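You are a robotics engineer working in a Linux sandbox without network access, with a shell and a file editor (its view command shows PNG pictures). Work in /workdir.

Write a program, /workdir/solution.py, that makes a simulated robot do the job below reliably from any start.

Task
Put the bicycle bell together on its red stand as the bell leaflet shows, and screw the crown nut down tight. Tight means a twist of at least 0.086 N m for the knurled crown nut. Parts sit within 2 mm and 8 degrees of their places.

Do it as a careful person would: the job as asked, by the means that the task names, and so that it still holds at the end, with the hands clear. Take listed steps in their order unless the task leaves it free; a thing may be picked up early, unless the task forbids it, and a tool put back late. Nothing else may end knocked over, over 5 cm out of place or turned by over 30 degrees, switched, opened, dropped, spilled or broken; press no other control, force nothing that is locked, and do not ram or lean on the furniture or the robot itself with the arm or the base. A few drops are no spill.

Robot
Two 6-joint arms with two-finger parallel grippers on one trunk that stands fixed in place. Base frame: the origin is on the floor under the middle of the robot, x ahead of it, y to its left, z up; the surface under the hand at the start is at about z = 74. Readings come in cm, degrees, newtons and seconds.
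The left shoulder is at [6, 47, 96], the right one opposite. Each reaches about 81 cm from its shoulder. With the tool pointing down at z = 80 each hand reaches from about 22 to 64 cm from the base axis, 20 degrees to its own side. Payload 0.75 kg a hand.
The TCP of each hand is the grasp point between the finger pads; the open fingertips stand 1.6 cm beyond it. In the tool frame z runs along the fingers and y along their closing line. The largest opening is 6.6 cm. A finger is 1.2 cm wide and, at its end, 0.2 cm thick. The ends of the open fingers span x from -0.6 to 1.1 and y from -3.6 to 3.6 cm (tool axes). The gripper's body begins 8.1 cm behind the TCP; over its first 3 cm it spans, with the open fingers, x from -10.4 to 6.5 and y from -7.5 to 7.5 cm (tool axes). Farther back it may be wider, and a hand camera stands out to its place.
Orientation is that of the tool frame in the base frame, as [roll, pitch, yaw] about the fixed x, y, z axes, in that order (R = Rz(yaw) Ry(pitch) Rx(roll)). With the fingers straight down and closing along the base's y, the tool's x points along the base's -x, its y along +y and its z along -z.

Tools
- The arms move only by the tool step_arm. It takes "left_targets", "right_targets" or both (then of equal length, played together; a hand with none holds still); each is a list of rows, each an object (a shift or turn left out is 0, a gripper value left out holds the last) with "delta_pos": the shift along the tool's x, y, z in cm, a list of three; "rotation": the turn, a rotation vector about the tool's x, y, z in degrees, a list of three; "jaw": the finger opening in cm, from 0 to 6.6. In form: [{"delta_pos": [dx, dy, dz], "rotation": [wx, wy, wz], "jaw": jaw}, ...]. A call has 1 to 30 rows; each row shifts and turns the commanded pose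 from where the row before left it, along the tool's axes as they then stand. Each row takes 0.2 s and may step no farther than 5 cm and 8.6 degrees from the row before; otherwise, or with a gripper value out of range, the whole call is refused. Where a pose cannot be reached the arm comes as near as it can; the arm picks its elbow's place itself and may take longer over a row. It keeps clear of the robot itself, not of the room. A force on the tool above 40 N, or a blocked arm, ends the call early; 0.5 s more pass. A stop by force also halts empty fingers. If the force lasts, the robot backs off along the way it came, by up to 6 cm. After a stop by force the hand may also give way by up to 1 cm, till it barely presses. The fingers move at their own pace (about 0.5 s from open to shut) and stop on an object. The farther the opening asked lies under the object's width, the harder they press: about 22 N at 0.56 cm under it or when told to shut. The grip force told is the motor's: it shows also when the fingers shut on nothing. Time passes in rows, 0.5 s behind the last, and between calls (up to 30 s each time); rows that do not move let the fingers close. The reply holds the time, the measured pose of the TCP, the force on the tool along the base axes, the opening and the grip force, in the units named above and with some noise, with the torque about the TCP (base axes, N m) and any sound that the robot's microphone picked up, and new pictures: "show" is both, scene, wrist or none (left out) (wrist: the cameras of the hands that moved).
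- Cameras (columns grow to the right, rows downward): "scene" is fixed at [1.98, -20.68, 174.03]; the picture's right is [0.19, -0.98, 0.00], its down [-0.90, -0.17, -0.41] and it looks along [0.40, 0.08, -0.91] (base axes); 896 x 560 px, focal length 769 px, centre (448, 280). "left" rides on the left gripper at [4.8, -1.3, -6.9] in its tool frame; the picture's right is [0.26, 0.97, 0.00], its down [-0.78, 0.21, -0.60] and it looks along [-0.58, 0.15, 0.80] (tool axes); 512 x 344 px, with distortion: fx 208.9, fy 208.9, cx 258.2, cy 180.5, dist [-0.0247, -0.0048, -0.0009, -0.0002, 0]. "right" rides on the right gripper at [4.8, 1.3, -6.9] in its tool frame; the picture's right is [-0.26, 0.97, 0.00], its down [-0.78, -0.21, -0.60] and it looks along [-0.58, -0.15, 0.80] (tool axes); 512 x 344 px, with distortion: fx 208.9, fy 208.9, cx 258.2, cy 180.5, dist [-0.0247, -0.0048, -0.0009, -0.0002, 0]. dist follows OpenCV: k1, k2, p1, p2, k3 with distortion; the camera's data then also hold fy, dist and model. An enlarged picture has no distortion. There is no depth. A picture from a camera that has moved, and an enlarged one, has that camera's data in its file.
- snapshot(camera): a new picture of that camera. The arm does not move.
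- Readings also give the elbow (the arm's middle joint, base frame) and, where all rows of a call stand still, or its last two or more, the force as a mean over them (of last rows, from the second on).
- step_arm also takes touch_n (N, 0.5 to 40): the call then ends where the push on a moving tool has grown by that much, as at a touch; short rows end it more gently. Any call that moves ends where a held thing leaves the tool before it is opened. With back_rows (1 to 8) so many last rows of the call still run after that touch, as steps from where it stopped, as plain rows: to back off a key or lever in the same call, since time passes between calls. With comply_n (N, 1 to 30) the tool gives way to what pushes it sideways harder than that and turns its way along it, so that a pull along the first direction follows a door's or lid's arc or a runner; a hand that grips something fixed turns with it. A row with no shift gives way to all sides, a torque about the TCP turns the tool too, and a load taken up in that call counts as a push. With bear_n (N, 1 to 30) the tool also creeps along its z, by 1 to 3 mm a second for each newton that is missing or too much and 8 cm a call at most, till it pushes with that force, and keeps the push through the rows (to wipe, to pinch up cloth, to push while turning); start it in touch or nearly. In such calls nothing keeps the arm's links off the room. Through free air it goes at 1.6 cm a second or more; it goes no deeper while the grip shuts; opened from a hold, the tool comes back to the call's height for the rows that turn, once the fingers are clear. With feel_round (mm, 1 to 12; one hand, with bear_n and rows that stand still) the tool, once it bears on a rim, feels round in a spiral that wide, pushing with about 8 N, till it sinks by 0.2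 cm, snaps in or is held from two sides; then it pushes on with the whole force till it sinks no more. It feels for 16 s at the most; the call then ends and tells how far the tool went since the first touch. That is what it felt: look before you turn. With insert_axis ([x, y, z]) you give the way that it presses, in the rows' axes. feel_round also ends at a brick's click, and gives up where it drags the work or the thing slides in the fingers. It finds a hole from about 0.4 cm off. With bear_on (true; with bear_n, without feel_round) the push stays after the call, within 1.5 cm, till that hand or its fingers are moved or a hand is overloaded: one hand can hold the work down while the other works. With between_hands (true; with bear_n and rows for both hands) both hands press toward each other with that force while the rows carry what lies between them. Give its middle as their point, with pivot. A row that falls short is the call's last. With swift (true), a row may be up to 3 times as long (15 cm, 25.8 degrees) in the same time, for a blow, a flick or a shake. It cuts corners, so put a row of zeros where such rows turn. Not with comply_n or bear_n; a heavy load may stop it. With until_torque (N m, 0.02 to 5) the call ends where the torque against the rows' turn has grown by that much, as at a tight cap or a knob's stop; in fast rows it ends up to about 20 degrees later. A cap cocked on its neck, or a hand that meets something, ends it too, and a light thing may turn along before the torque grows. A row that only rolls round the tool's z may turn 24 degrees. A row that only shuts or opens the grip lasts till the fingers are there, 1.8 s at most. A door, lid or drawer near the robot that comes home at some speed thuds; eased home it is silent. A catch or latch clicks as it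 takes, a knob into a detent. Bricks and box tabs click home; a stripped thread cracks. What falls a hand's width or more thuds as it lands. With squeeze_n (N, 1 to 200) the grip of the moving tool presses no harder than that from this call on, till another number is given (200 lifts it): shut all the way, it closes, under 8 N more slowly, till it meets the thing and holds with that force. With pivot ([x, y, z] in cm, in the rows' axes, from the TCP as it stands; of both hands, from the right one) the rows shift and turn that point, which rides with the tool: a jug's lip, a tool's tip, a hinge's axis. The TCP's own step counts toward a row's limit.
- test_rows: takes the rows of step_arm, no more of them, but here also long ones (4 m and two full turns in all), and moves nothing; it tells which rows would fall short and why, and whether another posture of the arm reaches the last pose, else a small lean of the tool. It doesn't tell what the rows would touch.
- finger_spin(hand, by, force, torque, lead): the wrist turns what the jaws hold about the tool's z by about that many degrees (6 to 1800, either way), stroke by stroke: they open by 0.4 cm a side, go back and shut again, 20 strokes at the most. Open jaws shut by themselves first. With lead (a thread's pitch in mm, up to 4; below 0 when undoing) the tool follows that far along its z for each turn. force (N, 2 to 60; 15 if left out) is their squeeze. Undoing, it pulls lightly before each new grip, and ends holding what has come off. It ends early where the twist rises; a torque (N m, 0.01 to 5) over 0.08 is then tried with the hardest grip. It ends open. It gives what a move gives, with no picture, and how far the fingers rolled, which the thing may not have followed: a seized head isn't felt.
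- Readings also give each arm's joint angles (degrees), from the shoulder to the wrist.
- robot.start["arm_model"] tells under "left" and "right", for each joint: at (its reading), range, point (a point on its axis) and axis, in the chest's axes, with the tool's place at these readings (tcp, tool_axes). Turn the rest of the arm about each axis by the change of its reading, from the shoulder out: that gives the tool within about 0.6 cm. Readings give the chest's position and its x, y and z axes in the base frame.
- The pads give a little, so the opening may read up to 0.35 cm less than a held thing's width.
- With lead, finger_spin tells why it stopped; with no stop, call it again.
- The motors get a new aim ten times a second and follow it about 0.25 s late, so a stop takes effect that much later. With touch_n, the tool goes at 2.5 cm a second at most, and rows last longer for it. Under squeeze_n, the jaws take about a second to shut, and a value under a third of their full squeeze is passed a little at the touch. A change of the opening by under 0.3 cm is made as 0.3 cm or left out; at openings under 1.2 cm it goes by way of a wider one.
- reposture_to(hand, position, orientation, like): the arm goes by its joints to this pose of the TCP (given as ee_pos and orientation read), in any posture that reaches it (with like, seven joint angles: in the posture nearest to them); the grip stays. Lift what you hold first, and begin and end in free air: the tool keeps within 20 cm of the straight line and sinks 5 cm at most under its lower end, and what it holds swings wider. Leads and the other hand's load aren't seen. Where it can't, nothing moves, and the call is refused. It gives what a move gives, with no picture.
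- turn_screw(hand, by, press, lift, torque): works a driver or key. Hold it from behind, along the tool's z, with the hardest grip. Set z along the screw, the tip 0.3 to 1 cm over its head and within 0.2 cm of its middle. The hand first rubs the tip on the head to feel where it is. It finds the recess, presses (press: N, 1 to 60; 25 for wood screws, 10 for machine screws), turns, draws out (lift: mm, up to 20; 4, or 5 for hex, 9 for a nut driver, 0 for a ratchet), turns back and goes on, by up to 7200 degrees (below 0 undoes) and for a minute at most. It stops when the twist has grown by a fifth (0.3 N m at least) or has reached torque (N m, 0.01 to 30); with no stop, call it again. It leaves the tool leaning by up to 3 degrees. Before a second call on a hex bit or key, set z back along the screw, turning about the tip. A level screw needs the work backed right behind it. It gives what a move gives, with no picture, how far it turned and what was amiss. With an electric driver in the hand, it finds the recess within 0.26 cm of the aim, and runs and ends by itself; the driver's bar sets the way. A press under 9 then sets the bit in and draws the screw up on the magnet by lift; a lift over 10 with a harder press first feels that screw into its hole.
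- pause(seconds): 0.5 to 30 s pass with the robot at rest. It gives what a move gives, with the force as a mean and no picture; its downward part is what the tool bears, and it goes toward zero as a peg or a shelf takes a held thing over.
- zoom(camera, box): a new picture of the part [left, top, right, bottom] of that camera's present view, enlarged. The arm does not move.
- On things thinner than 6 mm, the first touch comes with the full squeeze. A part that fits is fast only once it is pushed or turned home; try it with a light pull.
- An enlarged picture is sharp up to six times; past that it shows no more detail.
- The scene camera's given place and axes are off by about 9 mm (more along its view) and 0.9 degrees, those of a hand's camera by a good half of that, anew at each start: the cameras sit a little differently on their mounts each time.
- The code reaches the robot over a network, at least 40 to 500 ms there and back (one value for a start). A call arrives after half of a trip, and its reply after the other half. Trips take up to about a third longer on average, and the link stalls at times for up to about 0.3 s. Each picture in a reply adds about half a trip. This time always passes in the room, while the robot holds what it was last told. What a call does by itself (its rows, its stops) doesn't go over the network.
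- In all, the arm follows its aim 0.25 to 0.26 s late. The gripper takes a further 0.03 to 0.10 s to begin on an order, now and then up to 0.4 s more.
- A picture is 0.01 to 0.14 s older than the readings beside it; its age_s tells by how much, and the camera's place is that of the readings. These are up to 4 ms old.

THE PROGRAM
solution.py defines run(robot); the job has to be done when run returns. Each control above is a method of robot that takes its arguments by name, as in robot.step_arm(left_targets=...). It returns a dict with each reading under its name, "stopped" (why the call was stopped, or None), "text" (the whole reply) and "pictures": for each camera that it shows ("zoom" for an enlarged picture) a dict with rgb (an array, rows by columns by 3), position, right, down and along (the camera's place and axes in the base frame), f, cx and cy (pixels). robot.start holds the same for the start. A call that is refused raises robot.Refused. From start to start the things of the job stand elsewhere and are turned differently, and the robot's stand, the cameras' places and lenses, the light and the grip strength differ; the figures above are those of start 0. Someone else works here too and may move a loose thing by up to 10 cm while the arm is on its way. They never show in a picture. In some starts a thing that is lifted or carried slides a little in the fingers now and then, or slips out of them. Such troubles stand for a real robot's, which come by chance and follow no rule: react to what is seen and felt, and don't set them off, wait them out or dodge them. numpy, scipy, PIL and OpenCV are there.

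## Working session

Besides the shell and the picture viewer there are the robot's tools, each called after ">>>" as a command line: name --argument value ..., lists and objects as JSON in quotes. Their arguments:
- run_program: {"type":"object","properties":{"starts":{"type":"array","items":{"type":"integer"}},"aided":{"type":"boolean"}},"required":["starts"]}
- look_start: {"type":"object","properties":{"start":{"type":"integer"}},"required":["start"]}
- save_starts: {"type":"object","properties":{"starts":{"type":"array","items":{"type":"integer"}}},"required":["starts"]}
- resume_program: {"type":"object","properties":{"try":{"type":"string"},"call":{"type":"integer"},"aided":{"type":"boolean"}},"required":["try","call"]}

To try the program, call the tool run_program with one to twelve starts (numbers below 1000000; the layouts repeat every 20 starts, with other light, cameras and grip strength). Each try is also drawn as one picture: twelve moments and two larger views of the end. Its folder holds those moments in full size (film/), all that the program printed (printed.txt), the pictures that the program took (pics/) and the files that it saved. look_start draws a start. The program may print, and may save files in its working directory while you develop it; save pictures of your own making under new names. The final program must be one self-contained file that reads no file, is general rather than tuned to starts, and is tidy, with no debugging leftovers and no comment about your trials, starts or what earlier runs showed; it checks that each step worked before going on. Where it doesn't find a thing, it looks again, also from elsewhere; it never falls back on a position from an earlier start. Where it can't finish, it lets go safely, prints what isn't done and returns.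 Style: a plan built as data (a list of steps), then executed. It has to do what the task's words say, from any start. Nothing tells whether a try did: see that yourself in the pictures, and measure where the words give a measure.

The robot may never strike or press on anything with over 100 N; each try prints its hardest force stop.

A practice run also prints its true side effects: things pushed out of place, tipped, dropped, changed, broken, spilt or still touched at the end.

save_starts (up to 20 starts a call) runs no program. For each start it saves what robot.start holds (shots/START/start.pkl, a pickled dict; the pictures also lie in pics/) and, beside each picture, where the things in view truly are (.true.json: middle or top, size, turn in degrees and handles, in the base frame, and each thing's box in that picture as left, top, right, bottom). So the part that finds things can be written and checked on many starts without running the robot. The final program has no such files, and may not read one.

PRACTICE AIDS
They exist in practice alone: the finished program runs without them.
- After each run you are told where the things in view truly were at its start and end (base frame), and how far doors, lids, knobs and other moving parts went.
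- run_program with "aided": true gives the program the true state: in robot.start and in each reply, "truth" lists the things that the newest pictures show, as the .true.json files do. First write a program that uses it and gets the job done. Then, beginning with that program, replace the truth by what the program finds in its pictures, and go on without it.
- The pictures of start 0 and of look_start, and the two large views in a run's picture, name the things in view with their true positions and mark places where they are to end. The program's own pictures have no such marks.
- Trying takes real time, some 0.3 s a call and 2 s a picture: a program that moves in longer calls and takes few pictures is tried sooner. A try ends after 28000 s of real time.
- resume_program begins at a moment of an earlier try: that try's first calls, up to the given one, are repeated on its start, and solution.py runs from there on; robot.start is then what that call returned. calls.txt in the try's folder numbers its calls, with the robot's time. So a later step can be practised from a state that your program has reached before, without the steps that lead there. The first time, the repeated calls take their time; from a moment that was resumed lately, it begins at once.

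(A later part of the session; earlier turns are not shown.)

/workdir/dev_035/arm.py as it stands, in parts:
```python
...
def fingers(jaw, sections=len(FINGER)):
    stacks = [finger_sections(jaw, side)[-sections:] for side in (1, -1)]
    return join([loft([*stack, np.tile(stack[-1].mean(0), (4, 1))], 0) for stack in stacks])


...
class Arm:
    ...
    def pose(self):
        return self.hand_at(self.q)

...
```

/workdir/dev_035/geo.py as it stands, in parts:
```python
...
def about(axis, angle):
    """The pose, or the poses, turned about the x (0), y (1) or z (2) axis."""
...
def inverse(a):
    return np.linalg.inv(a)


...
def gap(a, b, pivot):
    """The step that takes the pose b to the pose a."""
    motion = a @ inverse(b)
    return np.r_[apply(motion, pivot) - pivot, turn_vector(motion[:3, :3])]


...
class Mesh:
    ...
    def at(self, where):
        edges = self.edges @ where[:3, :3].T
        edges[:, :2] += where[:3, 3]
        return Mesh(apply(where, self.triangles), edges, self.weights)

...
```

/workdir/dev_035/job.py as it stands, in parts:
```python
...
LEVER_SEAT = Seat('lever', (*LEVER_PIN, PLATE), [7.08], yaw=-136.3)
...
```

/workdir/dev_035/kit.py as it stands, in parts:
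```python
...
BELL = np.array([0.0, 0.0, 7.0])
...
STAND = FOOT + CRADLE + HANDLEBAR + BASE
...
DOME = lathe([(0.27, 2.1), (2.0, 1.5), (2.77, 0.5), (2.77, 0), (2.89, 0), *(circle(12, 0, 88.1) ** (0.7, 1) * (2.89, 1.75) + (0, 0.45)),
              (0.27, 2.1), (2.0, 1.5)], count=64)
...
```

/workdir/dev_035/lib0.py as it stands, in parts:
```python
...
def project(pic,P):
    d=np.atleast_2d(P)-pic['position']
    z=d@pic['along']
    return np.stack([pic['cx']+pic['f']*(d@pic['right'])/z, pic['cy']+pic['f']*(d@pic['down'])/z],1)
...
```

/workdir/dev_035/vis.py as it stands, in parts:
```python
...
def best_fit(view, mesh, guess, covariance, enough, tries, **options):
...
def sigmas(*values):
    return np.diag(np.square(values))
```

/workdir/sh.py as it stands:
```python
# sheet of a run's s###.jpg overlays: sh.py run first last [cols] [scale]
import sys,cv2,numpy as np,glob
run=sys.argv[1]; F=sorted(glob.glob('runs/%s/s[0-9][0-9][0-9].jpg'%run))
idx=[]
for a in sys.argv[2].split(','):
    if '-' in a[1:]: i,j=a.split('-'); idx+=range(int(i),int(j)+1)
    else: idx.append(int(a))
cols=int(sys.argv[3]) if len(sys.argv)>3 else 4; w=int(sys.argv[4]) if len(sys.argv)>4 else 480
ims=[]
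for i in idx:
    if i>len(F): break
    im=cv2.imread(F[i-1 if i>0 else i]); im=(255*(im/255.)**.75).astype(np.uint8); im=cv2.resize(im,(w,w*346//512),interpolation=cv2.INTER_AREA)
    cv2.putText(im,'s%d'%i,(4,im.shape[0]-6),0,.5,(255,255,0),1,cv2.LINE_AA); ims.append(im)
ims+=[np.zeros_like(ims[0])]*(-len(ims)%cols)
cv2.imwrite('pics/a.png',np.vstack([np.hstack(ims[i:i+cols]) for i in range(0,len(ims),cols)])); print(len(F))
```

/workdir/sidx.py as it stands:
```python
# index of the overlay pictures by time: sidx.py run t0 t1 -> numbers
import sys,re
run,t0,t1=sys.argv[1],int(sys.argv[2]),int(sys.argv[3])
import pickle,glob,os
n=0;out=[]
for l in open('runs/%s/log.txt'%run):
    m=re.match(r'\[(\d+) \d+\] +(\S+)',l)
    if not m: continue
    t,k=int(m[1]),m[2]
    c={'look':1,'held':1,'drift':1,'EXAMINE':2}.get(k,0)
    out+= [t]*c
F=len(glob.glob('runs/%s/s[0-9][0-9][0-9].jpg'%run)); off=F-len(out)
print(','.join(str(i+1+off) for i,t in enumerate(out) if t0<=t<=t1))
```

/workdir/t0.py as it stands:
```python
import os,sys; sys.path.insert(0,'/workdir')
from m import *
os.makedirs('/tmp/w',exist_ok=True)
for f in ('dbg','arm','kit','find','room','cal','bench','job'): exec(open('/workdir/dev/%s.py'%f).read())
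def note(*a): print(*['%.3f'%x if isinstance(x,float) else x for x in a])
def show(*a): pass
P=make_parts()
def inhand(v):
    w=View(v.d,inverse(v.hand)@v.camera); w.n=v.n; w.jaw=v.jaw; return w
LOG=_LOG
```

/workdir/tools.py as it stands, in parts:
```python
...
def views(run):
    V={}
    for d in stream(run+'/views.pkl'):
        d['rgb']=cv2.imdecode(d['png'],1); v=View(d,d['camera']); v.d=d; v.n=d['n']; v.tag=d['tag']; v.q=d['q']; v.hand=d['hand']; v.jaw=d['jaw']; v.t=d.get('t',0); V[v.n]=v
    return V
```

View /workdir/pics/b.png

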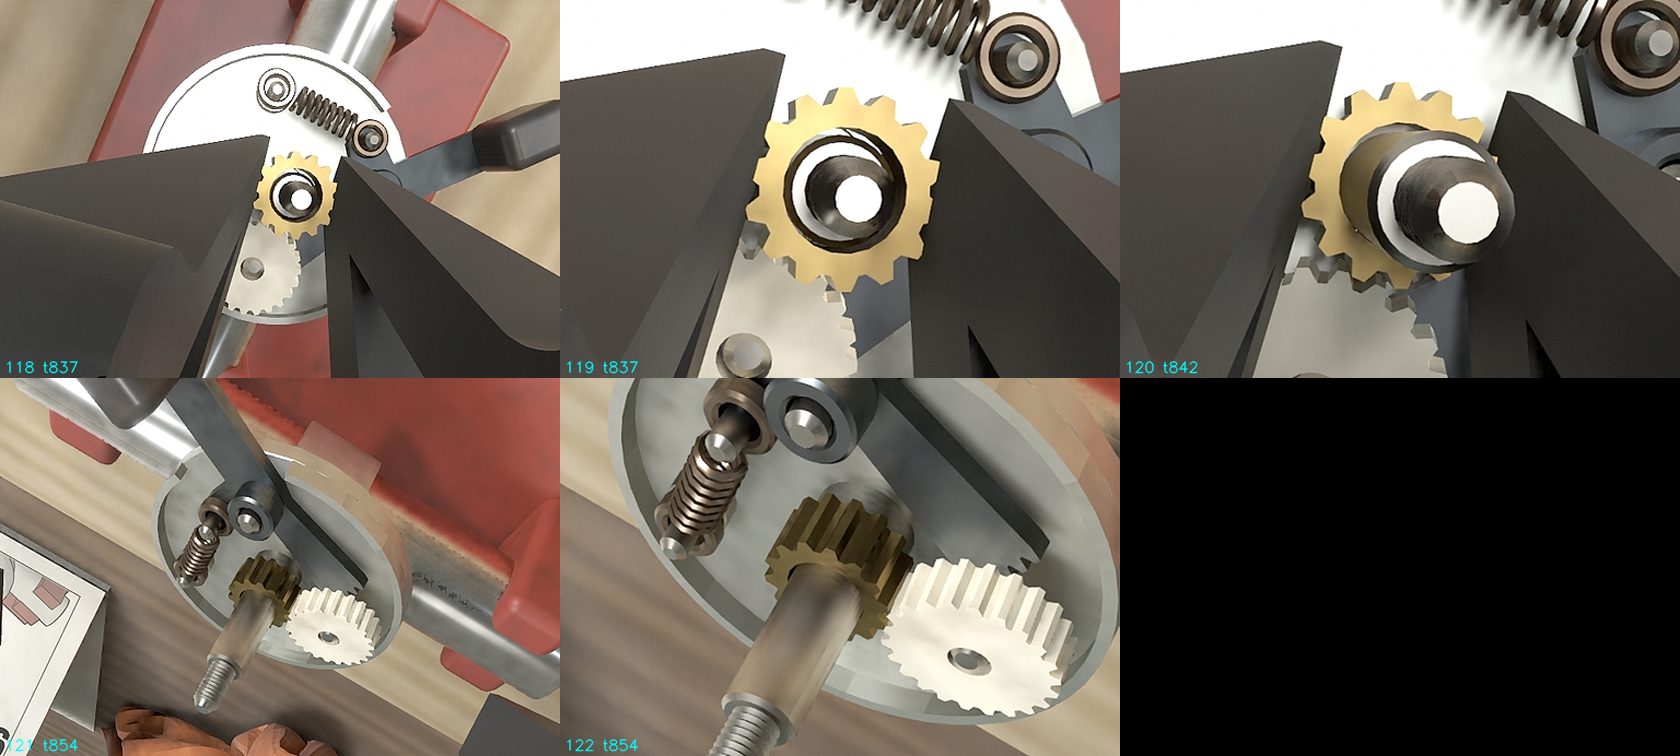

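```bash
cd /workdir && awk -F'[][ ]' '$2>=1180 && $2<=1990' runs/035_start505/log.txt | cut -c1-200
```

```text
[1180 116]    settled 3 slides left 3 aims 1 s 6 [ 0.015  0.016  0.018  0.039 -0.204  0.207]
[1184 116] gripped rotor 1.280 8.900 [ 0.127 -0.032 -0.061  0.024  0.149  0.08 ]
[1190 117] held rotor 0.32/0.34 n324 [ 0.174  0.038  0.078 -1.148 -0.059  2.086] jaw 1.280
[1190 117] way rotor seat 0.491 left tilt 0 [0. 0.]
[1198 118] drift 0.59/0.60 n426 [-0.007  0.027  0.026 -0.002  0.102 -0.047]
[1198 119] held rotor 0.37/0.38 n330 [ 0.007  0.004  0.006 -0.437  0.672 -0.227] jaw 1.280
[1198 119] hover q [ -44.   46.   59.   -8.   56. -156.] oblique 3 release 0.080 0.348 moved 0.034
[1206 119]    settled 1 slides left 3 aims 0 s 2 [ 0.047  0.052  0.017 -0.205  0.009  0.127]
[1206 120] drift 0.61/0.62 n466 [-0.004  0.011  0.057 -0.052  0.102 -0.044]
[1206 121] held rotor 0.39/0.39 n325 [-0.012  0.003  0.021 -0.32   0.046  0.063] jaw 1.280
[1206 121] above [-0.057 -0.039 -0.071]
[1213 121]    settled 1 slides left 1 aims 0 s 2 [-0.075 -0.08   0.007 -0.074  0.161 -0.   ]
[1213 122] drift 0.64/0.64 n522 [-0.004 -0.018  0.068 -0.051  0.169 -0.018]
[1213 123] held rotor 0.37/0.37 n323 [-0.01  -0.001  0.011  0.355 -1.177  0.178] jaw 1.280
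[1213 123] engaged [ 0.069  0.124 -0.036]
[1236 123]    settled 8 slides left 3 aims 2 s 17 [-0.026 -0.023 -0.056  0.388  0.216 -0.115]
[1236 124] drift 0.64/0.64 n540 [ 0.001  0.025  0.058 -0.062  0.182  0.001]
[1236 125] held rotor 0.36/0.37 n331 [ 0.016  0.003 -0.009 -0.538  1.486 -0.692] jaw 1.280
[1236 125] above [ 0.024 -0.045  0.087]
[1274 125]    settled 15 slides left 0 aims 3 s 33 [ 0.006 -0.026 -0.04   1.885 -0.02  -0.491]
[1274 126] drift 0.65/0.66 n503 [-0.017  0.018  0.04  -0.018  0.127 -0.065]
[1274 127] held rotor 0.37/0.37 n321 [-0.008 -0.008 -0.023  0.843 -2.001  0.8  ] jaw 1.250
[1274 127] engaged [0.011 0.072 0.067]
[1282 127]    settled 1 slides left 1 aims 0 s 2 [-0.036  0.073 -0.048  0.32   0.285 -0.231]
[1285 127] released 1.950 [-0.073  0.171 -0.345  0.369  0.432  0.027]
[1303 129] drift 0.56/0.56 n726 [ 0.071 -0.016  0.052 -0.095  0.151 -0.081]
[1303 131] look rotor 0.34/0.37 n289 [-0.025  0.016  0.009 -0.438  0.488 -3.206]
[1303 131] INSPECT rotor [-0.029  0.012  0.009 -0.431  0.493 -3.206]
[1303 131]       truth green rotor [0.  0.  7.6] yaw -60.000 tilt 1
[1303 131] way rotor seat 0.913 left tilt 0 [0. 0.]
[1323 131] pick rotor left q [ -43.   47.   57.  -12.   57. -148.] w 1.350 tool z [-0.362 -0.185 -0.914] y [-0.454  0.891  0.   ]
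[1323 132] look rotor 0.32/0.33 n312 [ 0.032  0.011 -0.001 -0.18  -0.039 -5.82 ]
[1331 133] look rotor 0.32/0.33 n351 [-0.016  0.006  0.01  -0.015  0.014 -0.783]
[1350 133]    settled 7 slides left 2 aims 2 s 15 [-0.002  0.01  -0.048 -0.274 -0.073  0.064]
[1354 133] gripped rotor 1.280 8.400 [ 0.086 -0.014 -0.062  0.007  0.073 -0.014]
[1354 133] STRAIGHTEN rotor [0.    0.    0.03  0.    0.    9.826]
[1361 133]    settled 0 slides left 2 aims 0 s 0 [ 0.018  0.001  0.034 -0.366  0.205  0.201]
[1363 133] released 1.980 [-0.059 -0.067  0.065 -0.237  0.184  0.099]
[1376 136] drift 0.48/0.48 n647 [-0.028  0.042  0.002  0.027  0.073  0.036]
[1376 137] look rotor 0.30/0.30 n306 [ 0.007 -0.024  0.103  1.269 -0.093  5.553]
[1376 137] INSPECT rotor [-0.055  0.06   0.025  1.045  0.164  5.358]
[1376 137]       truth green rotor [0.  0.  7.6] yaw -56.000 tilt 1
[1376 137] way rotor seat 0.986 left tilt 0 [0. 0.]
[1391 138] pick rotor left q [ -43.   47.   55.  -10.   59. -149.] w 1.350 tool z [-0.387 -0.126 -0.914] y [-0.309  0.951  0.   ]
[1391 139] look rotor 0.36/0.37 n325 [ 0.062 -0.005 -0.011  0.094 -1.289  0.655]
[1399 140] look rotor 0.35/0.37 n355 [-0.02  -0.019  0.013  0.241 -0.637 -0.14 ]
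[1415 140]    settled 6 slides left 3 aims 2 s 12 [-0.033  0.007 -0.048 -0.064  0.178  0.082]
[1419 140] gripped rotor 1.280 7.900 [ 0.078 -0.025 -0.063  0.167  0.043  0.1  ]
[1419 140] STRAIGHTEN rotor [ 0.     0.     0.03   0.     0.    -5.914]
[1425 140]    settled 0 slides left 2 aims 0 s 0 [ 0.006 -0.003  0.013  0.133 -0.043 -0.213]
[1427 140] released 1.980 [ 0.011 -0.01  -0.045 -0.039  0.059  0.051]
[1441 142] drift 0.50/0.50 n559 [-0.043  0.028 -0.005  0.118 -0.011  0.005]
[1441 144] look rotor 0.27/0.26 n278 [ 0.005 -0.027  0.102 -0.765  1.471  5.312]
[1441 144] INSPECT rotor [-0.051  0.044  0.056  0.352 -0.061  5.52 ]
[1441 144]       truth green rotor [0.  0.  7.6] yaw -63.000 tilt 0
[1441 144] way rotor seat 0.920 left tilt 0 [0. 0.]
[1459 144] pick rotor left q [ -43.   47.   56.  -11.   58. -148.] w 1.350 tool z [-0.387 -0.126 -0.914] y [-0.309  0.951  0.   ]
[1459 145] look rotor 0.36/0.64 n320 [ 0.048 -0.049  0.062  0.258  0.118 21.807]
[1537 146] look rotor 0.14/0.29 n321 [-0.229  0.155 -0.009 -0.26   0.174 -0.276]
[1540 146]    refused
[1544 146]    refused
[1547 146]    refused
[1551 146]    refused
[1604 146]    settled 24 slides left 0 aims 2 s 63 [-0.29  -0.076 -0.068 -0.922  1.21  -3.354]
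[1608 146] gripped rotor 1.250 8.100 [ 0.023 -0.222 -0.014 -0.029 -0.01  -0.317]
[1608 146] STRAIGHTEN rotor [  0.      0.      0.03    0.      0.    -26.772]
[1769 147]    settled 4 slides left 0 aims 1 s 9 [0.005 0.138 0.113 0.351 0.231 0.053]
[1771 147] released 1.950 [-0.068  0.123 -0.012  0.379  0.192 -0.14 ]
[1782 148] drift 0.46/0.48 n500 [-0.263  0.135  0.017  0.098 -0.06  -0.025]
[1782 148] STAND SLID
[1782 149] look rotor 0.15/0.66 n315 [  0.346   0.151   0.088   0.453   0.575 -12.905]
[1782 149] INSPECT rotor [ -0.058   0.015   0.085   0.602   0.393 -12.96 ]
[1782 149]       truth green rotor [-0.2  0.2  7.6] yaw 77.000 tilt 1
[1782 149] way rotor seat 0.924 left tilt 0 [0. 0.]
[1794 149] pick rotor left q [ -42.   48.   54.  -15.   62. -137.] w 1.350 tool z [-0.362 -0.185 -0.914] y [-0.454  0.891  0.   ]
[1794 149] look rotor 0.61/0.61 n310 [ 0.087  0.044 -0.012  0.185 -0.046  0.459]
[1801 150] look rotor 0.61/0.62 n343 [-0.003  0.01   0.009  0.039 -0.005  0.073]
[1827 150]    settled 11 slides left 0 aims 4 s 23 [ 0.031  0.029 -0.008 -0.167 -0.129  0.027]
[1831 150] gripped rotor 1.310 8.700 [ 0.006 -0.002 -0.028  0.133 -0.145  0.221]
[1831 150] STRAIGHTEN rotor [ 0.     0.     0.03   0.     0.    12.276]
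[1839 150]    settled 0 slides left 2 aims 0 s 0 [ 0.017 -0.003  0.017  0.063  0.147  0.028]
[1841 150] released 1.890 [-0.149 -0.116  0.04   0.021  0.003 -0.027]
[1857 151] drift 0.59/0.60 n733 [ 0.029  0.074  0.003 -0.037  0.19   0.075]
[1857 152] look rotor 0.35/0.59 n244 d0.12 [-0.062 -0.112 -0.068  0.223  0.168 12.546]
[1857 152] INSPECT rotor [-0.057 -0.044 -0.001  0.628  0.644 12.519]
[1857 152]       truth green rotor [-0.3  0.2  7.6] yaw 102.000 tilt 1
[1857 152] way rotor seat 1.131 left tilt 0 [0. 0.]
[1875 152] pick rotor left q [ -44.   46.   59.   -8.   56. -158.] w 1.350 tool z [-0.387 -0.126 -0.914] y [-0.309  0.951  0.   ]
[1875 153] look rotor 0.64/0.64 n323 [ 0.036  0.073  0.052  0.162 -0.008 -0.044]
[1882 153] look rotor 0.64/0.65 n348 [ 0.005  0.005  0.018  0.001 -0.043  0.001]
[1926 153]    settled 18 slides left 1 aims 3 s 41 [-0.     0.015  0.032  0.127  0.116 -0.05 ]
[1930 153] gripped rotor 1.310 9.300 [-0.067  0.025  0.133 -0.188  0.008 -0.073]
[1930 153] STRAIGHTEN rotor [  0.      0.      0.03    0.      0.    -12.487]
[1939 153]    settled 0 slides left 2 aims 0 s 0 [-0.05   0.015 -0.01  -0.012 -0.086 -0.008]
[1940 153] released 1.890 [-0.001  0.001 -0.019  0.007  0.006  0.001]
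[1943 153] ## step 10 calls None
[1943 153] ===== first ring
[1943 155] way first ring seat 2.209 left tilt 0 [0.067 1.514]
[1953 155] pick first ring left q [-23.  54.  56. -19.  88. -45.] w 1.290 tool z [-0.352 -0.203 -0.914] y [-0.5    0.866  0.   ]
[1953 155] look first ring 0.65/0.71 n265 d0.06 [-0.015  0.037  0.113  0.262 -0.    -0.001]
[1959 155] look first ring 0.67/0.66 n331 [-0.007  0.015  0.004 -0.019 -0.025  0.04 ]
[1971 155]    settled 4 slides left 3 aims 1 s 9 [-0.022 -0.007 -0.031 -0.027 -0.034  0.073]
[1975 155] gripped first ring 1.120 12.100 [ 0.048  0.011  0.169 -0.199  0.021  0.274]
[1979 155] SETBACK fit the first ring stopped in row 1 (left hand): the held thing left the tool; the commanded pose is now the measured one
[1981 155] DROPPED [ 0.183 19.946  0.   ]
[1987 155] ===== first ring
```

```bash
cd /workdir && awk -F'[][ ]' '$2>=1100 && $2<=1191' runs/035_start505/log.txt | cut -c1-200; python3 sh.py 035_start505 $(python3 sidx.py 035_start505 1130 1540) 6 330; grep -h "look rotor\|held rotor" runs/035_start5*/log.txt | awk '{print $3,$4,$5}' | tr '\n' ';' | cut -c1-3000
```

```text
[1122 112]    settled 12 slides left 0 aims 2 s 27 [ 0.015  0.005 -0.051  0.084 -0.115  0.118]
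[1122 113] drift 0.69/0.68 n610 [ 0.007  0.009  0.048 -0.047  0.203  0.012]
[1122 113] held pinion 0.78/0.78 n290 [-0.001  0.004 -0.002 -0.145 -0.084  0.096] jaw 1.090
[1122 113] engaged [-0.012  0.005  0.064]
[1133 113]    settled 3 slides left 0 aims 1 s 6 [-0.005  0.041 -0.032  0.048  0.001  0.179]
[1136 113] released 1.890 [ 0.041 -0.016  0.123 -0.068 -0.091 -0.022]
[1148 115] drift 0.50/0.48 n663 [-0.052 -0.043  0.053  0.033 -0.098  0.017]
[1148 115] look pinion 0.55/0.55 n148 [-0.006  0.004 -0.007  0.115  0.404 -0.814]
[1148 115] INSPECT pinion [-0.008  0.005 -0.007  0.114  0.403 -0.815]
[1148 115]       truth brass pinion [0.  0.  6.8] yaw 12.000 tilt 0
[1148 115] ## step 9 calls None
[1148 115] ===== rotor
[1148 116] way rotor seat 0.792 left tilt 0 [0. 0.]
[1164 116] pick rotor left q [ -33.   37.   89.  -21.   37. -131.] w 1.350 tool z [-0.362 -0.185 -0.914] y [-0.454  0.891  0.   ]
[1164 116] look rotor 0.57/0.57 n345 [-0.021 -0.001  0.046  0.148 -0.111 -0.016]
[1171 116] look rotor 0.59/0.59 n386 [-0.041 -0.007  0.002  0.02   0.005 -0.08 ]
[1180 116]    settled 3 slides left 3 aims 1 s 6 [ 0.015  0.016  0.018  0.039 -0.204  0.207]
[1184 116] gripped rotor 1.280 8.900 [ 0.127 -0.032 -0.061  0.024  0.149  0.08 ]
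[1190 117] held rotor 0.32/0.34 n324 [ 0.174  0.038  0.078 -1.148 -0.059  2.086] jaw 1.280
[1190 117] way rotor seat 0.491 left tilt 0 [0. 0.]
236
look rotor 0.62/0.62;look rotor 0.62/0.63;held rotor 0.63/0.62;held rotor 0.62/0.62;held rotor 0.59/0.58;held rotor 0.60/0.59;held rotor 0.59/0.60;held rotor 0.62/0.61;look rotor 0.69/0.69;look rotor 0.59/0.60;look rotor 0.59/0.59;look rotor 0.49/0.49;look rotor 0.50/0.50;held rotor 0.59/0.59;held rotor 0.56/0.56;held rotor 0.58/0.57;held rotor 0.58/0.58;held rotor 0.55/0.56;held rotor 0.54/0.54;look rotor 0.66/0.67;look rotor 0.53/0.52;look rotor 0.59/0.57;look rotor 0.50/0.50;look rotor 0.48/0.48;look rotor 0.58/0.60;look rotor 0.57/0.59;look rotor 0.60/0.60;held rotor 0.64/0.67;held rotor 0.64/0.65;held rotor 0.62/0.64;held rotor 0.61/0.61;held rotor 0.62/0.62;held rotor 0.58/0.59;look rotor 0.69/0.70;look rotor 0.60/0.60;look rotor 0.42/0.43;look rotor 0.43/0.43;look rotor 0.64/0.63;look rotor 0.39/0.38;look rotor 0.40/0.40;look rotor 0.60/0.60;look rotor 0.60/0.61;look rotor 0.57/0.57;look rotor 0.59/0.59;held rotor 0.32/0.34;held rotor 0.37/0.38;held rotor 0.39/0.39;held rotor 0.37/0.37;held rotor 0.36/0.37;held rotor 0.37/0.37;look rotor 0.34/0.37;look rotor 0.32/0.33;look rotor 0.32/0.33;look rotor 0.30/0.30;look rotor 0.36/0.37;look rotor 0.35/0.37;look rotor 0.27/0.26;look rotor 0.36/0.64;look rotor 0.14/0.29;look rotor 0.15/0.66;look rotor 0.61/0.61;look rotor 0.61/0.62;look rotor 0.35/0.59;look rotor 0.64/0.64;look rotor 0.64/0.65;look rotor 0.53/0.53;look rotor 0.52/0.52;held rotor 0.59/0.58;held rotor 0.58/0.57;held rotor 0.56/0.56;held rotor 0.58/0.58;held rotor 0.56/0.56;held rotor 0.54/0.53;look rotor 0.65/0.64;look rotor 0.54/0.55;look rotor 0.57/0.59;look rotor 0.58/0.59;held rotor 0.64/0.66;held rotor 0.59/0.59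;held rotor 0.57/0.57;held rotor 0.57/0.56;held rotor 0.56/0.55;held rotor 0.57/0.56;look rotor 0.63/0.65;look rotor 0.49/0.50;look rotor 0.53/0.54;look rotor 0.58/0.60;look rotor 0.61/0.61;held rotor 0.65/0.65;held rotor 0.54/0.54;held rotor 0.55/0.56;held rotor 0.51/0.51;held rotor 0.52/0.52;held rotor 0.54/0.54;look rotor 0.65/0.66;look rotor 0.62/0.61;look rotor 0.54/0.56;look rotor 0.60/0.61;look rotor 0.64/0.64;held rotor 0.70/0.69;held rotor 0.64/0.65;held rotor 0.62/0.62;held rotor 0.59/0.59;held rotor 0.59/0.59;held rotor 0.60/0.59;look rotor 0.67/0.66;look rotor 0.68/0.69;look rotor 0.60/0.61;look rotor 0.58/0.59;look rotor 0.62/0.63;held rotor 0.62/0.62;held rotor 0.60/0.60;held rotor 0.57/0.56;held rotor 0.56/0.56;held rotor 0.56/0.56;held rotor 0.59/0.57;look rotor 0.73/0.72;look rotor 0.62/0.62;look rotor 0.64/0.63;look rotor 0.64/0.67;look rotor 0.61/0.62;look rotor 0.61/0.60;look rotor 0.49/0.51;look rotor 0.51/0.51;held rotor 0.57/0.59;held rotor 0.61/0.61;held rotor 0.61/0.61;held rotor 0.58/0.58;held rotor 0.57/0.58;held rotor 0.57/0.57;look rotor 0.62/0.62;look rotor 0.52/0.53;look rotor 0.59/0.60;look rotor 0.61/0.63;look rotor 0.65/0.66;held rotor 0.66/0.67;held rotor 0.66/0.66;held rotor 0.63/0.63;held rotor 0.62/0.63;held rotor 0.62/0.60;held rotor 0.60/0.56;look rotor 0.71/0.69;look rotor 0.63/0.
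```

View /workdir/pics/a.png

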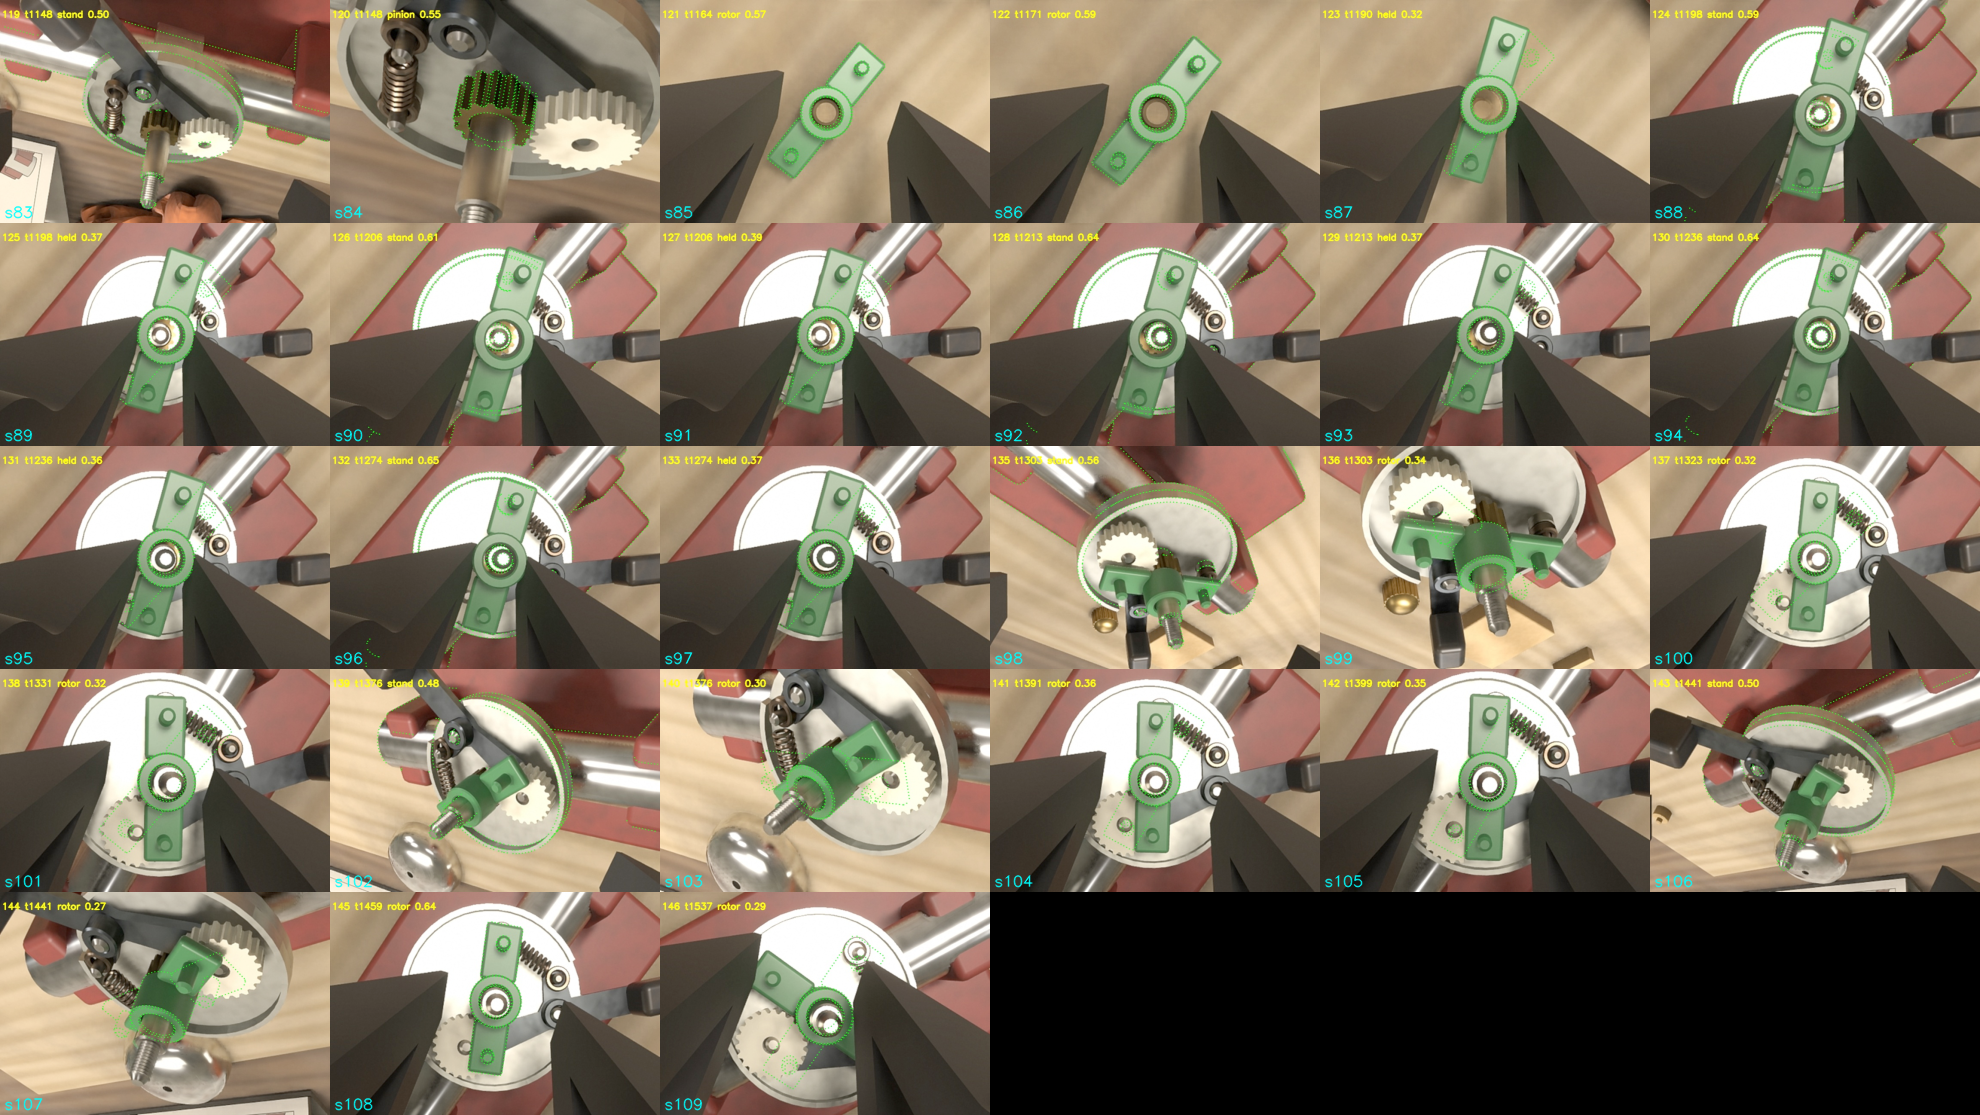

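```bash
cd /workdir && export OMP_NUM_THREADS=1 OPENBLAS_NUM_THREADS=1; cat > lv2.py <<'E'
import sys
from t0 import *
lever=P['lever']
for run in sys.argv[1:]:
    V=views('runs/'+run); out=[]; domed=False; last=None
    todo={}
    for v in V.values():
        px,d=v.project(np.array([[0,0,7.]]))
        if 346/v.f*d[0]<7: continue
        if v.tag.startswith('insp'): todo.setdefault(v.tag,v)
        if v.tag=='screw': todo['screw']=v
    for tag,v in todo.items():
        cov=fingers(v.jaw).at(v.hand)
        if 'dome' in tag: domed=True
        if domed: cov=cov+DOME.at(pose((0,0,6.7)))
        m=best_fit(v,STAND,pose(),sigmas(.15,.15,.1,.5,.5,.5),.45,3,cover=cov,pivot=BELL)
        best=None
        for yaw in (-6,0,6):
            g=m.pose@LEVER_SEAT.pose@about(2,yaw)@about(1,4)
            k=best_fit(v,lever.mesh,g,sigmas(.03,.03,.05,1.5,1.5,4),.6,1,cover=cov+STAND.at(m.pose))
            if best is None or k.score>best.score: best=k
        w=inverse(m.pose)@best.pose
        out.append('%s %.1f(n%d)'%(tag.replace('inspect ','')[:6],gap(w,LEVER_SEAT.pose,w[:3,3])[5],best.count))
    print(run,*out,flush=True)
E
(python3 lv2.py 035_start50{1,3,4,5,6,8} & python3 lv2.py 035_start51{2,3,4,8,9} 033_start417; wait)
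```

```text
035_start501 lever 0.7(n296) spring 2.9(n222) gear 3.1(n273) pinion 2.7(n292) rotor 2.8(n146) first  2.9(n281) second 2.7(n296) dome 1.3(n30) nut 3.2(n71) screw 1.8(n75)
035_start512 lever -1.0(n287) spring 2.3(n285) gear 2.6(n272) pinion 2.5(n301) rotor 2.8(n164) first  2.6(n275) second 2.6(n304) dome 2.5(n105) nut 2.6(n62) screw 2.5(n75)
035_start503 lever 1.2(n333) spring 1.9(n255) gear 2.9(n271) pinion 2.8(n307) rotor 2.9(n165) first  2.7(n254) second 2.5(n298) dome 1.7(n47) nut 3.0(n44) screw 2.2(n73)
035_start504 lever 0.2(n284) spring -0.1(n295) gear 1.2(n264) pinion 0.8(n307) rotor 1.1(n191) first  0.9(n276) second 0.3(n229) dome 0.9(n94) nut 1.4(n78) screw 1.3(n63)
035_start505 lever 0.5(n275) spring 1.8(n299) gear 2.7(n280) pinion 2.5(n316) rotor 2.6(n176) first  5.6(n271) second 5.2(n235) dome 5.7(n84) nut 6.0(n73) screw 5.0(n76)
035_start506 lever 0.8(n297) spring 1.1(n294) gear 1.9(n271) pinion 2.8(n306) rotor 2.8(n209) first  2.9(n279) second 3.1(n303) dome 3.3(n90) nut 2.2(n44) screw 2.5(n82)
035_start508 lever 0.7(n285) spring 1.3(n296) gear 1.2(n246) pinion 1.3(n334) rotor 0.9(n171) first  1.3(n276) second 1.1(n300) dome 1.1(n96) nut 1.3(n62) screw 0.7(n78)bash: 10069 Killed                     python3 lv2.py 035_start51{2,3,4,8,9} 033_start417
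```

```bash
cd /workdir && cat fake.py; cat allplan.sh; grep -h "hover q" runs/035_start5*/log.txt | awk '{print $(NF-3), $(NF-2)}' | sort | awk '{printf "%s/%s ", $1,$2}' | cut -c1-2500
```

```text
# planner check on the true layouts, with nominal calibration
import pickle,numpy as np,os,json,glob,sys,time
os.makedirs('/tmp/w',exist_ok=True); os.chdir('/tmp/w')
exec(open('/workdir/solution.py').read())
LAST=[0]
def note(*a):
    if a[0]=='way': LAST[0]=a[3]
NAMES={'thumb lever':'lever','return spring':'spring','chrome dome':'dome','knurled crown nut':'nut'}
def from_truth(part,t,S):
    off={'lever':46.3}.get(part.name,0)
    c=apply(spun(-off),part.cloud); c=(c.min(0)+c.max(0))/2
    w=pose(np.array(t['centre'])-S)@spun(t['yaw'])@pose(-c)@spun(-off)
    if t['tilt']>60: w=w@pose(part.middle)@about(0,t['tilt'])@pose(-part.middle)
    low=apply(w,part.cloud); return raised(w,(floor(low).max() if w[2,3]<.6 else .9)-low[:,2].min())
def setup(s):
    class R: start=pickle.load(open('/workdir/shots/%d/start.pkl'%s,'rb'))
    T={}
    for f in sorted(glob.glob('/workdir/shots/%d/pics/*.true.json'%s)):
        d=json.load(open(f)); d=d if isinstance(d,list) else d.get('things',d)
        for t in d: T.setdefault(t['name'],t)
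    S=np.array(T['bell stand']['centre'])*(1,1,0)+(0,0,74.9)
    job=Job(R)
    for a in job.arms.values(): a.errors[12:15]=WORKPLACE-S
    for k,n in NAMES.items():
        if k in T: job.room.put(job.parts[n],from_truth(job.parts[n],T[k],S))
    return job,S
if __name__=='__main__':
  for s in map(int,sys.argv[2:]):
    job,S=setup(s); print('start',s,S[:2])
    for name,f,*a in PLAN:
        if f is not Job.mount or name.startswith('check'): continue
        seat=a[0]; part=job.parts[seat.name]; t=time.time()
        for k in range(3):
            if part.pose is None or (sys.argv[1]!='all' and part.name not in sys.argv[1].split(',')): break
            try: way,direct=job.choose(seat,(7,10,14)[k])
            except Setback: print('  ',part.name,'NONE'); break
            kind='seat' if direct else 'REST'; LAST[0]=way.cost
            _,arm,grip,tg=way; g=part.grips[grip]; h=tg@g
            print('   %-11s'%part.name,kind,'%.1f'%LAST[0],arm.hand[0],'w',part.widths[grip],'pick',arm.joints_for(part.pose@g).round().astype(int),'place',arm.joints_for(h).round().astype(int),'obl %d tilt %d roll %d left %d'%(arm.obliquity(h),180-slant(h),np.degrees(np.arcsin(h[2,1])),slant(tg)),np.round(job.letting_go(part,h,part.widths[grip],seat.heights),2),tg[:2,3].round(),'%.1fs'%(time.time()-t))
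            if kind=='seat': break
            job.room.put(part,spun(heading(tg),(*tg[:2,3],0)) if slant(tg)<50 else tg)
        job.room.put(part,seat.pose)
#!/bin/bash
export OMP_NUM_THREADS=1 OPENBLAS_NUM_THREADS=1
(python3 fake.py $1 0 1 2 3 4 5 6 7 8 9 > /tmp/f1.txt & python3 fake.py $1 10 11 12 13 14 15 16 17 18 19 > /tmp/f2.txt; wait); cat /tmp/f1.txt /tmp/f2.txt | sed -E 's/\[ +/[/g; s/ +/ /g' | awk '/^start/{printf "\n%s %s%s%s:", $2,$3,$4,$5; next} {n=$1; k=2; if($2=="ring"){k=3}; i=index($0,"place"); split(substr($0,i+7),a," "); printf " %s %s%s%s e%s;", substr(n,1,3), ($k=="seat"?"":$k" "), $(k+1), $(k+2), a[3]}'; echo
0.080/0.320 0.080/0.320 0.080/0.320 0.080/0.320 0.080/0.320 0.080/0.320 0.080/0.320 0.080/0.320 0.080/0.320 0.080/0.320 0.080/0.320 0.080/0.320 0.080/0.320 0.080/0.320 0.080/0.320 0.080/0.320 0.080/0.320 0.080/0.320 0.080/0.320 0.080/0.320 0.080/0.320 0.080/0.320 0.080/0.320 0.080/0.320 0.080/0.320 0.080/0.320 0.080/0.320 0.080/0.320 0.080/0.320 0.080/0.320 0.080/0.320 0.080/0.320 0.080/0.320 0.080/0.320 0.080/0.320 0.080/0.320 0.080/0.320 0.080/0.322 0.080/0.323 0.080/0.324 0.080/0.324 0.080/0.326 0.080/0.329 0.080/0.330 0.080/0.330 0.080/0.333 0.080/0.343 0.080/0.348 0.080/0.361 0.080/0.361 0.080/0.377 0.080/0.391 0.080/0.543 0.080/0.572 0.080/0.609 0.080/0.617 0.080/0.639 0.080/0.647 0.080/0.675 0.080/0.695 0.080/0.699 0.080/0.712 0.080/0.727 0.080/0.754 0.080/0.765 0.080/0.779 0.080/0.790 0.080/0.794 0.080/0.797 0.080/0.801 0.080/0.814 0.080/0.853 0.080/0.853 0.080/0.864 0.080/0.866 0.080/0.869 0.080/0.891 0.080/0.907 0.080/0.921 0.080/0.933 0.080/0.940 0.080/0.983 0.080/1.007 0.080/1.007 0.080/1.008 0.080/1.013 0.080/1.027 0.080/1.085 0.080/1.092 0.080/1.127 0.080/1.133 0.080/1.135 0.080/1.166 0.080/1.171 0.080/1.200 0.080/1.207 0.080/1.218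 0.080/1.221 0.080/1.288 0.080/1.557 0.080/1.571 0.080/1.649 0.080/1.801 0.080/1.920 0.080/inf 0.153/0.797 0.153/1.363 0.170/1.521 0.220/1.029 0.260/2.449 0.360/1.466 0.453/1.831 0.453/2.106 0.453/2.779 
```

```bash
cd /workdir && grep -n -E "SETBACK|DROPPED|tight route|refused|SLID" runs/035_start5*/log.txt | cut -c10-220; awk -F'[][ ]' '$2>=380 && $2<=800' runs/035_start504/log.txt | cut -c1-200 | head -90
```

```text
start501/log.txt:117:[974 97]    tight route -0.025
start503/log.txt:311:[1709 174]    tight route -0.334
start504/log.txt:54:[517 75] SETBACK fit the lever stopped in row 28 (right hand): the held thing left the tool; the commanded pose is now the measured one
start504/log.txt:55:[519 75] DROPPED [-2.426 -1.774  1.98 ]
start504/log.txt:130:[1008 116]    tight route -0.052
start504/log.txt:226:[1420 151] SETBACK fit the first ring the fingers missed the first ring
start505/log.txt:228:[1540 146]    refused
start505/log.txt:229:[1544 146]    refused
start505/log.txt:230:[1547 146]    refused
start505/log.txt:231:[1551 146]    refused
start505/log.txt:238:[1782 148] STAND SLID
start505/log.txt:272:[1979 155] SETBACK fit the first ring stopped in row 1 (left hand): the held thing left the tool; the commanded pose is now the measured one
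start505/log.txt:273:[1981 155] DROPPED [ 0.183 19.946  0.   ]
start514/log.txt:206:[1049 127] SETBACK fit the first ring stopped in row 8 (left hand): the held thing left the tool; the commanded pose is now the measured one
start514/log.txt:207:[1051 127] DROPPED [-0.088 20.066  0.   ]
start518/log.txt:280:[1482 190]    tight route -0.281
start518/log.txt:288:[1508 192]    tight route -0.256
[414 60] EXAMINE nut merits [0.584 0.572] score 0.435 [ 6.524 10.425  0.615] tilt 0 yaw 59 low 0.00 sights 0.49 | 14.7 t0 z0.00, 14.5 t0 z0.00, 14.4 t0 z0.00, 14.4 t0 z0.00, 14.2 t0 z0.00,
[414 60]       truth knurled crown nut [ 6.5 10.4  0.6] yaw 95.000 tilt 0
[414 60]       truth cage nut [ 10.  -52.5   1.2] yaw -90.000 tilt 0
[414 60]       truth cage nut [ 10.  -59.    1.2] yaw -90.000 tilt 0
[414 67] leads spring 0.70 [11.4 -9.2  0. ] 0.47 [ -7.5 -19.8   0. ] 0.47 [ -7.5 -20.1   0. ] 0.46 [10.   1.1  0. ] 0.42 [ -7.6 -10.6   0. ]
[457 73] EXAMINE spring merits [0.602 0.57 ] score 0.562 [11.379 -9.024  0.279] tilt 0 yaw 174 low 0.00 sights 0.54 | 14.8 t0 z0.00, 14.8 t0 z0.00, 14.7 t0 z0.00, 14.3 t0 z0.00, 14.1 t0 z0.00,
[457 73]       truth return spring [11.4 -9.   0.3] yaw 174.000 tilt 0
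[457 73] ## step 4 calls None
[457 73] ===== lever
[457 74] way lever seat 11.013 right tilt 0 [-1.7 -0.8]
[457 74] way lever rest 4.439 right tilt 0 [-11.728   4.163]
[472 74] pick lever right q [ 41.  60.  44. -10.  64.  38.] w 1.490 tool z [ 0.     0.309 -0.951] y [-1.  0.  0.]
[472 74] look lever 0.52/0.53 n298 [-0.01   0.031 -0.016  0.049  0.022  0.119]
[479 75] look lever 0.53/0.53 n289 [0.028 0.006 0.017 0.022 0.013 0.206]
[497 75]    settled 7 slides left 0 aims 1 s 16 [-0.032  0.008 -0.006 -0.42  -0.073 -0.101]
[501 75] gripped lever 1.430 8.000 [ 0.072  0.03   0.083 -0.044  0.126  0.067]
[506 75] held lever 0.58/0.59 n297 [ 0.057 -0.024  0.027  0.087  0.849  1.084] jaw 1.430
[506 75] way lever seat 7.081 right tilt 0 [-1.7 -0.8]
[517 75] SETBACK fit the lever stopped in row 28 (right hand): the held thing left the tool; the commanded pose is now the measured one
[519 75] DROPPED [-2.426 -1.774  1.98 ]
[525 75] ===== lever
[539 82] EXAMINE lever merits [0.135 0.167] score 0.297 [-4.1   -2.446  3.2  ] tilt 70 yaw 86 low 2.07 sights 0.79 | 7.1 t70 z2.07, 3.0 t155 z2.79, 2.5 t19 z2.30, 2.5 t97 z1.72, 1.5 t0 z2.74,
[539 82]       truth thumb lever [-8.4 -8.7  1.3] yaw 45.000 tilt 90
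[647 89] leads lever 0.68 [-8.5 -8.9  0. ] 0.36 [-0.8 -3.4  7. ] 0.35 [-1.2 -3.6  6.2] 0.35 [-7.2 -6.7  2. ] 0.32 [-3.8  3.5  2. ]
[670 95] EXAMINE lever merits [0.496 0.541] score 0.477 [-8.559 -8.876  0.975] tilt 89 yaw 57 low 0.00 sights 0.53 | 15.1 t89 z0.00, 15.1 t89 z0.00, 15.1 t89 z0.00, 15.1 t89 z0.00, 15.1 t89 z0.00,
[670 95]       truth thumb lever [-8.4 -8.7  1.3] yaw 45.000 tilt 90
[670 95] way lever seat 6.163 right tilt 0 [-1.7 -0.8]
[685 95] pick lever right q [ 64.  57.  62. -40.  93. 114.] w 1.490 tool z [ 0.     0.669 -0.743] y [ 1. -0.  0.]
[685 95] look lever 0.58/0.55 n272 [-0.026 -0.02   0.031 -0.389  0.21  -0.726]
[692 96] look lever 0.54/0.55 n276 [-0.006  0.017  0.005 -0.28  -0.381  0.254]
[713 96]    settled 9 slides left 3 aims 2 s 19 [ 0.015 -0.012  0.02  -0.199 -0.091 -0.22 ]
[718 96] gripped lever 1.430 9.800 [ 0.066  0.017  0.076 -0.011 -0.01  -0.006]
[723 96] held lever 0.57/0.58 n254 [ 0.013 -0.013 -0.005 -0.199 -1.02   0.409] jaw 1.430
[723 96] way lever seat 1.400 right tilt 0 [-1.7 -0.8]
[740 98] drift 0.71/0.71 n576 [-0.021  0.033  0.026 -0.083 -0.009  0.028]
[740 98] held lever 0.62/0.63 n253 [ 0.019 -0.006 -0.012 -0.1   -0.447 -0.07 ] jaw 1.430
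[740 98] hover q [ 64.  55.  53. -39.  92. -64.] oblique 11 release 0.080 0.320 moved 0.029
[751 98]    settled 3 slides left 3 aims 1 s 6 [-0.005 -0.004  0.048  0.379 -0.026 -0.487]
[751 99] drift 0.69/0.68 n517 [-0.038  0.058 -0.009 -0.072 -0.034 -0.058]
[751 99] held lever 0.58/0.59 n255 [ 0.007  0.002 -0.014 -0.103  0.373 -0.023] jaw 1.430
[751 99] above [ 0.022 -0.027 -0.   ]
```

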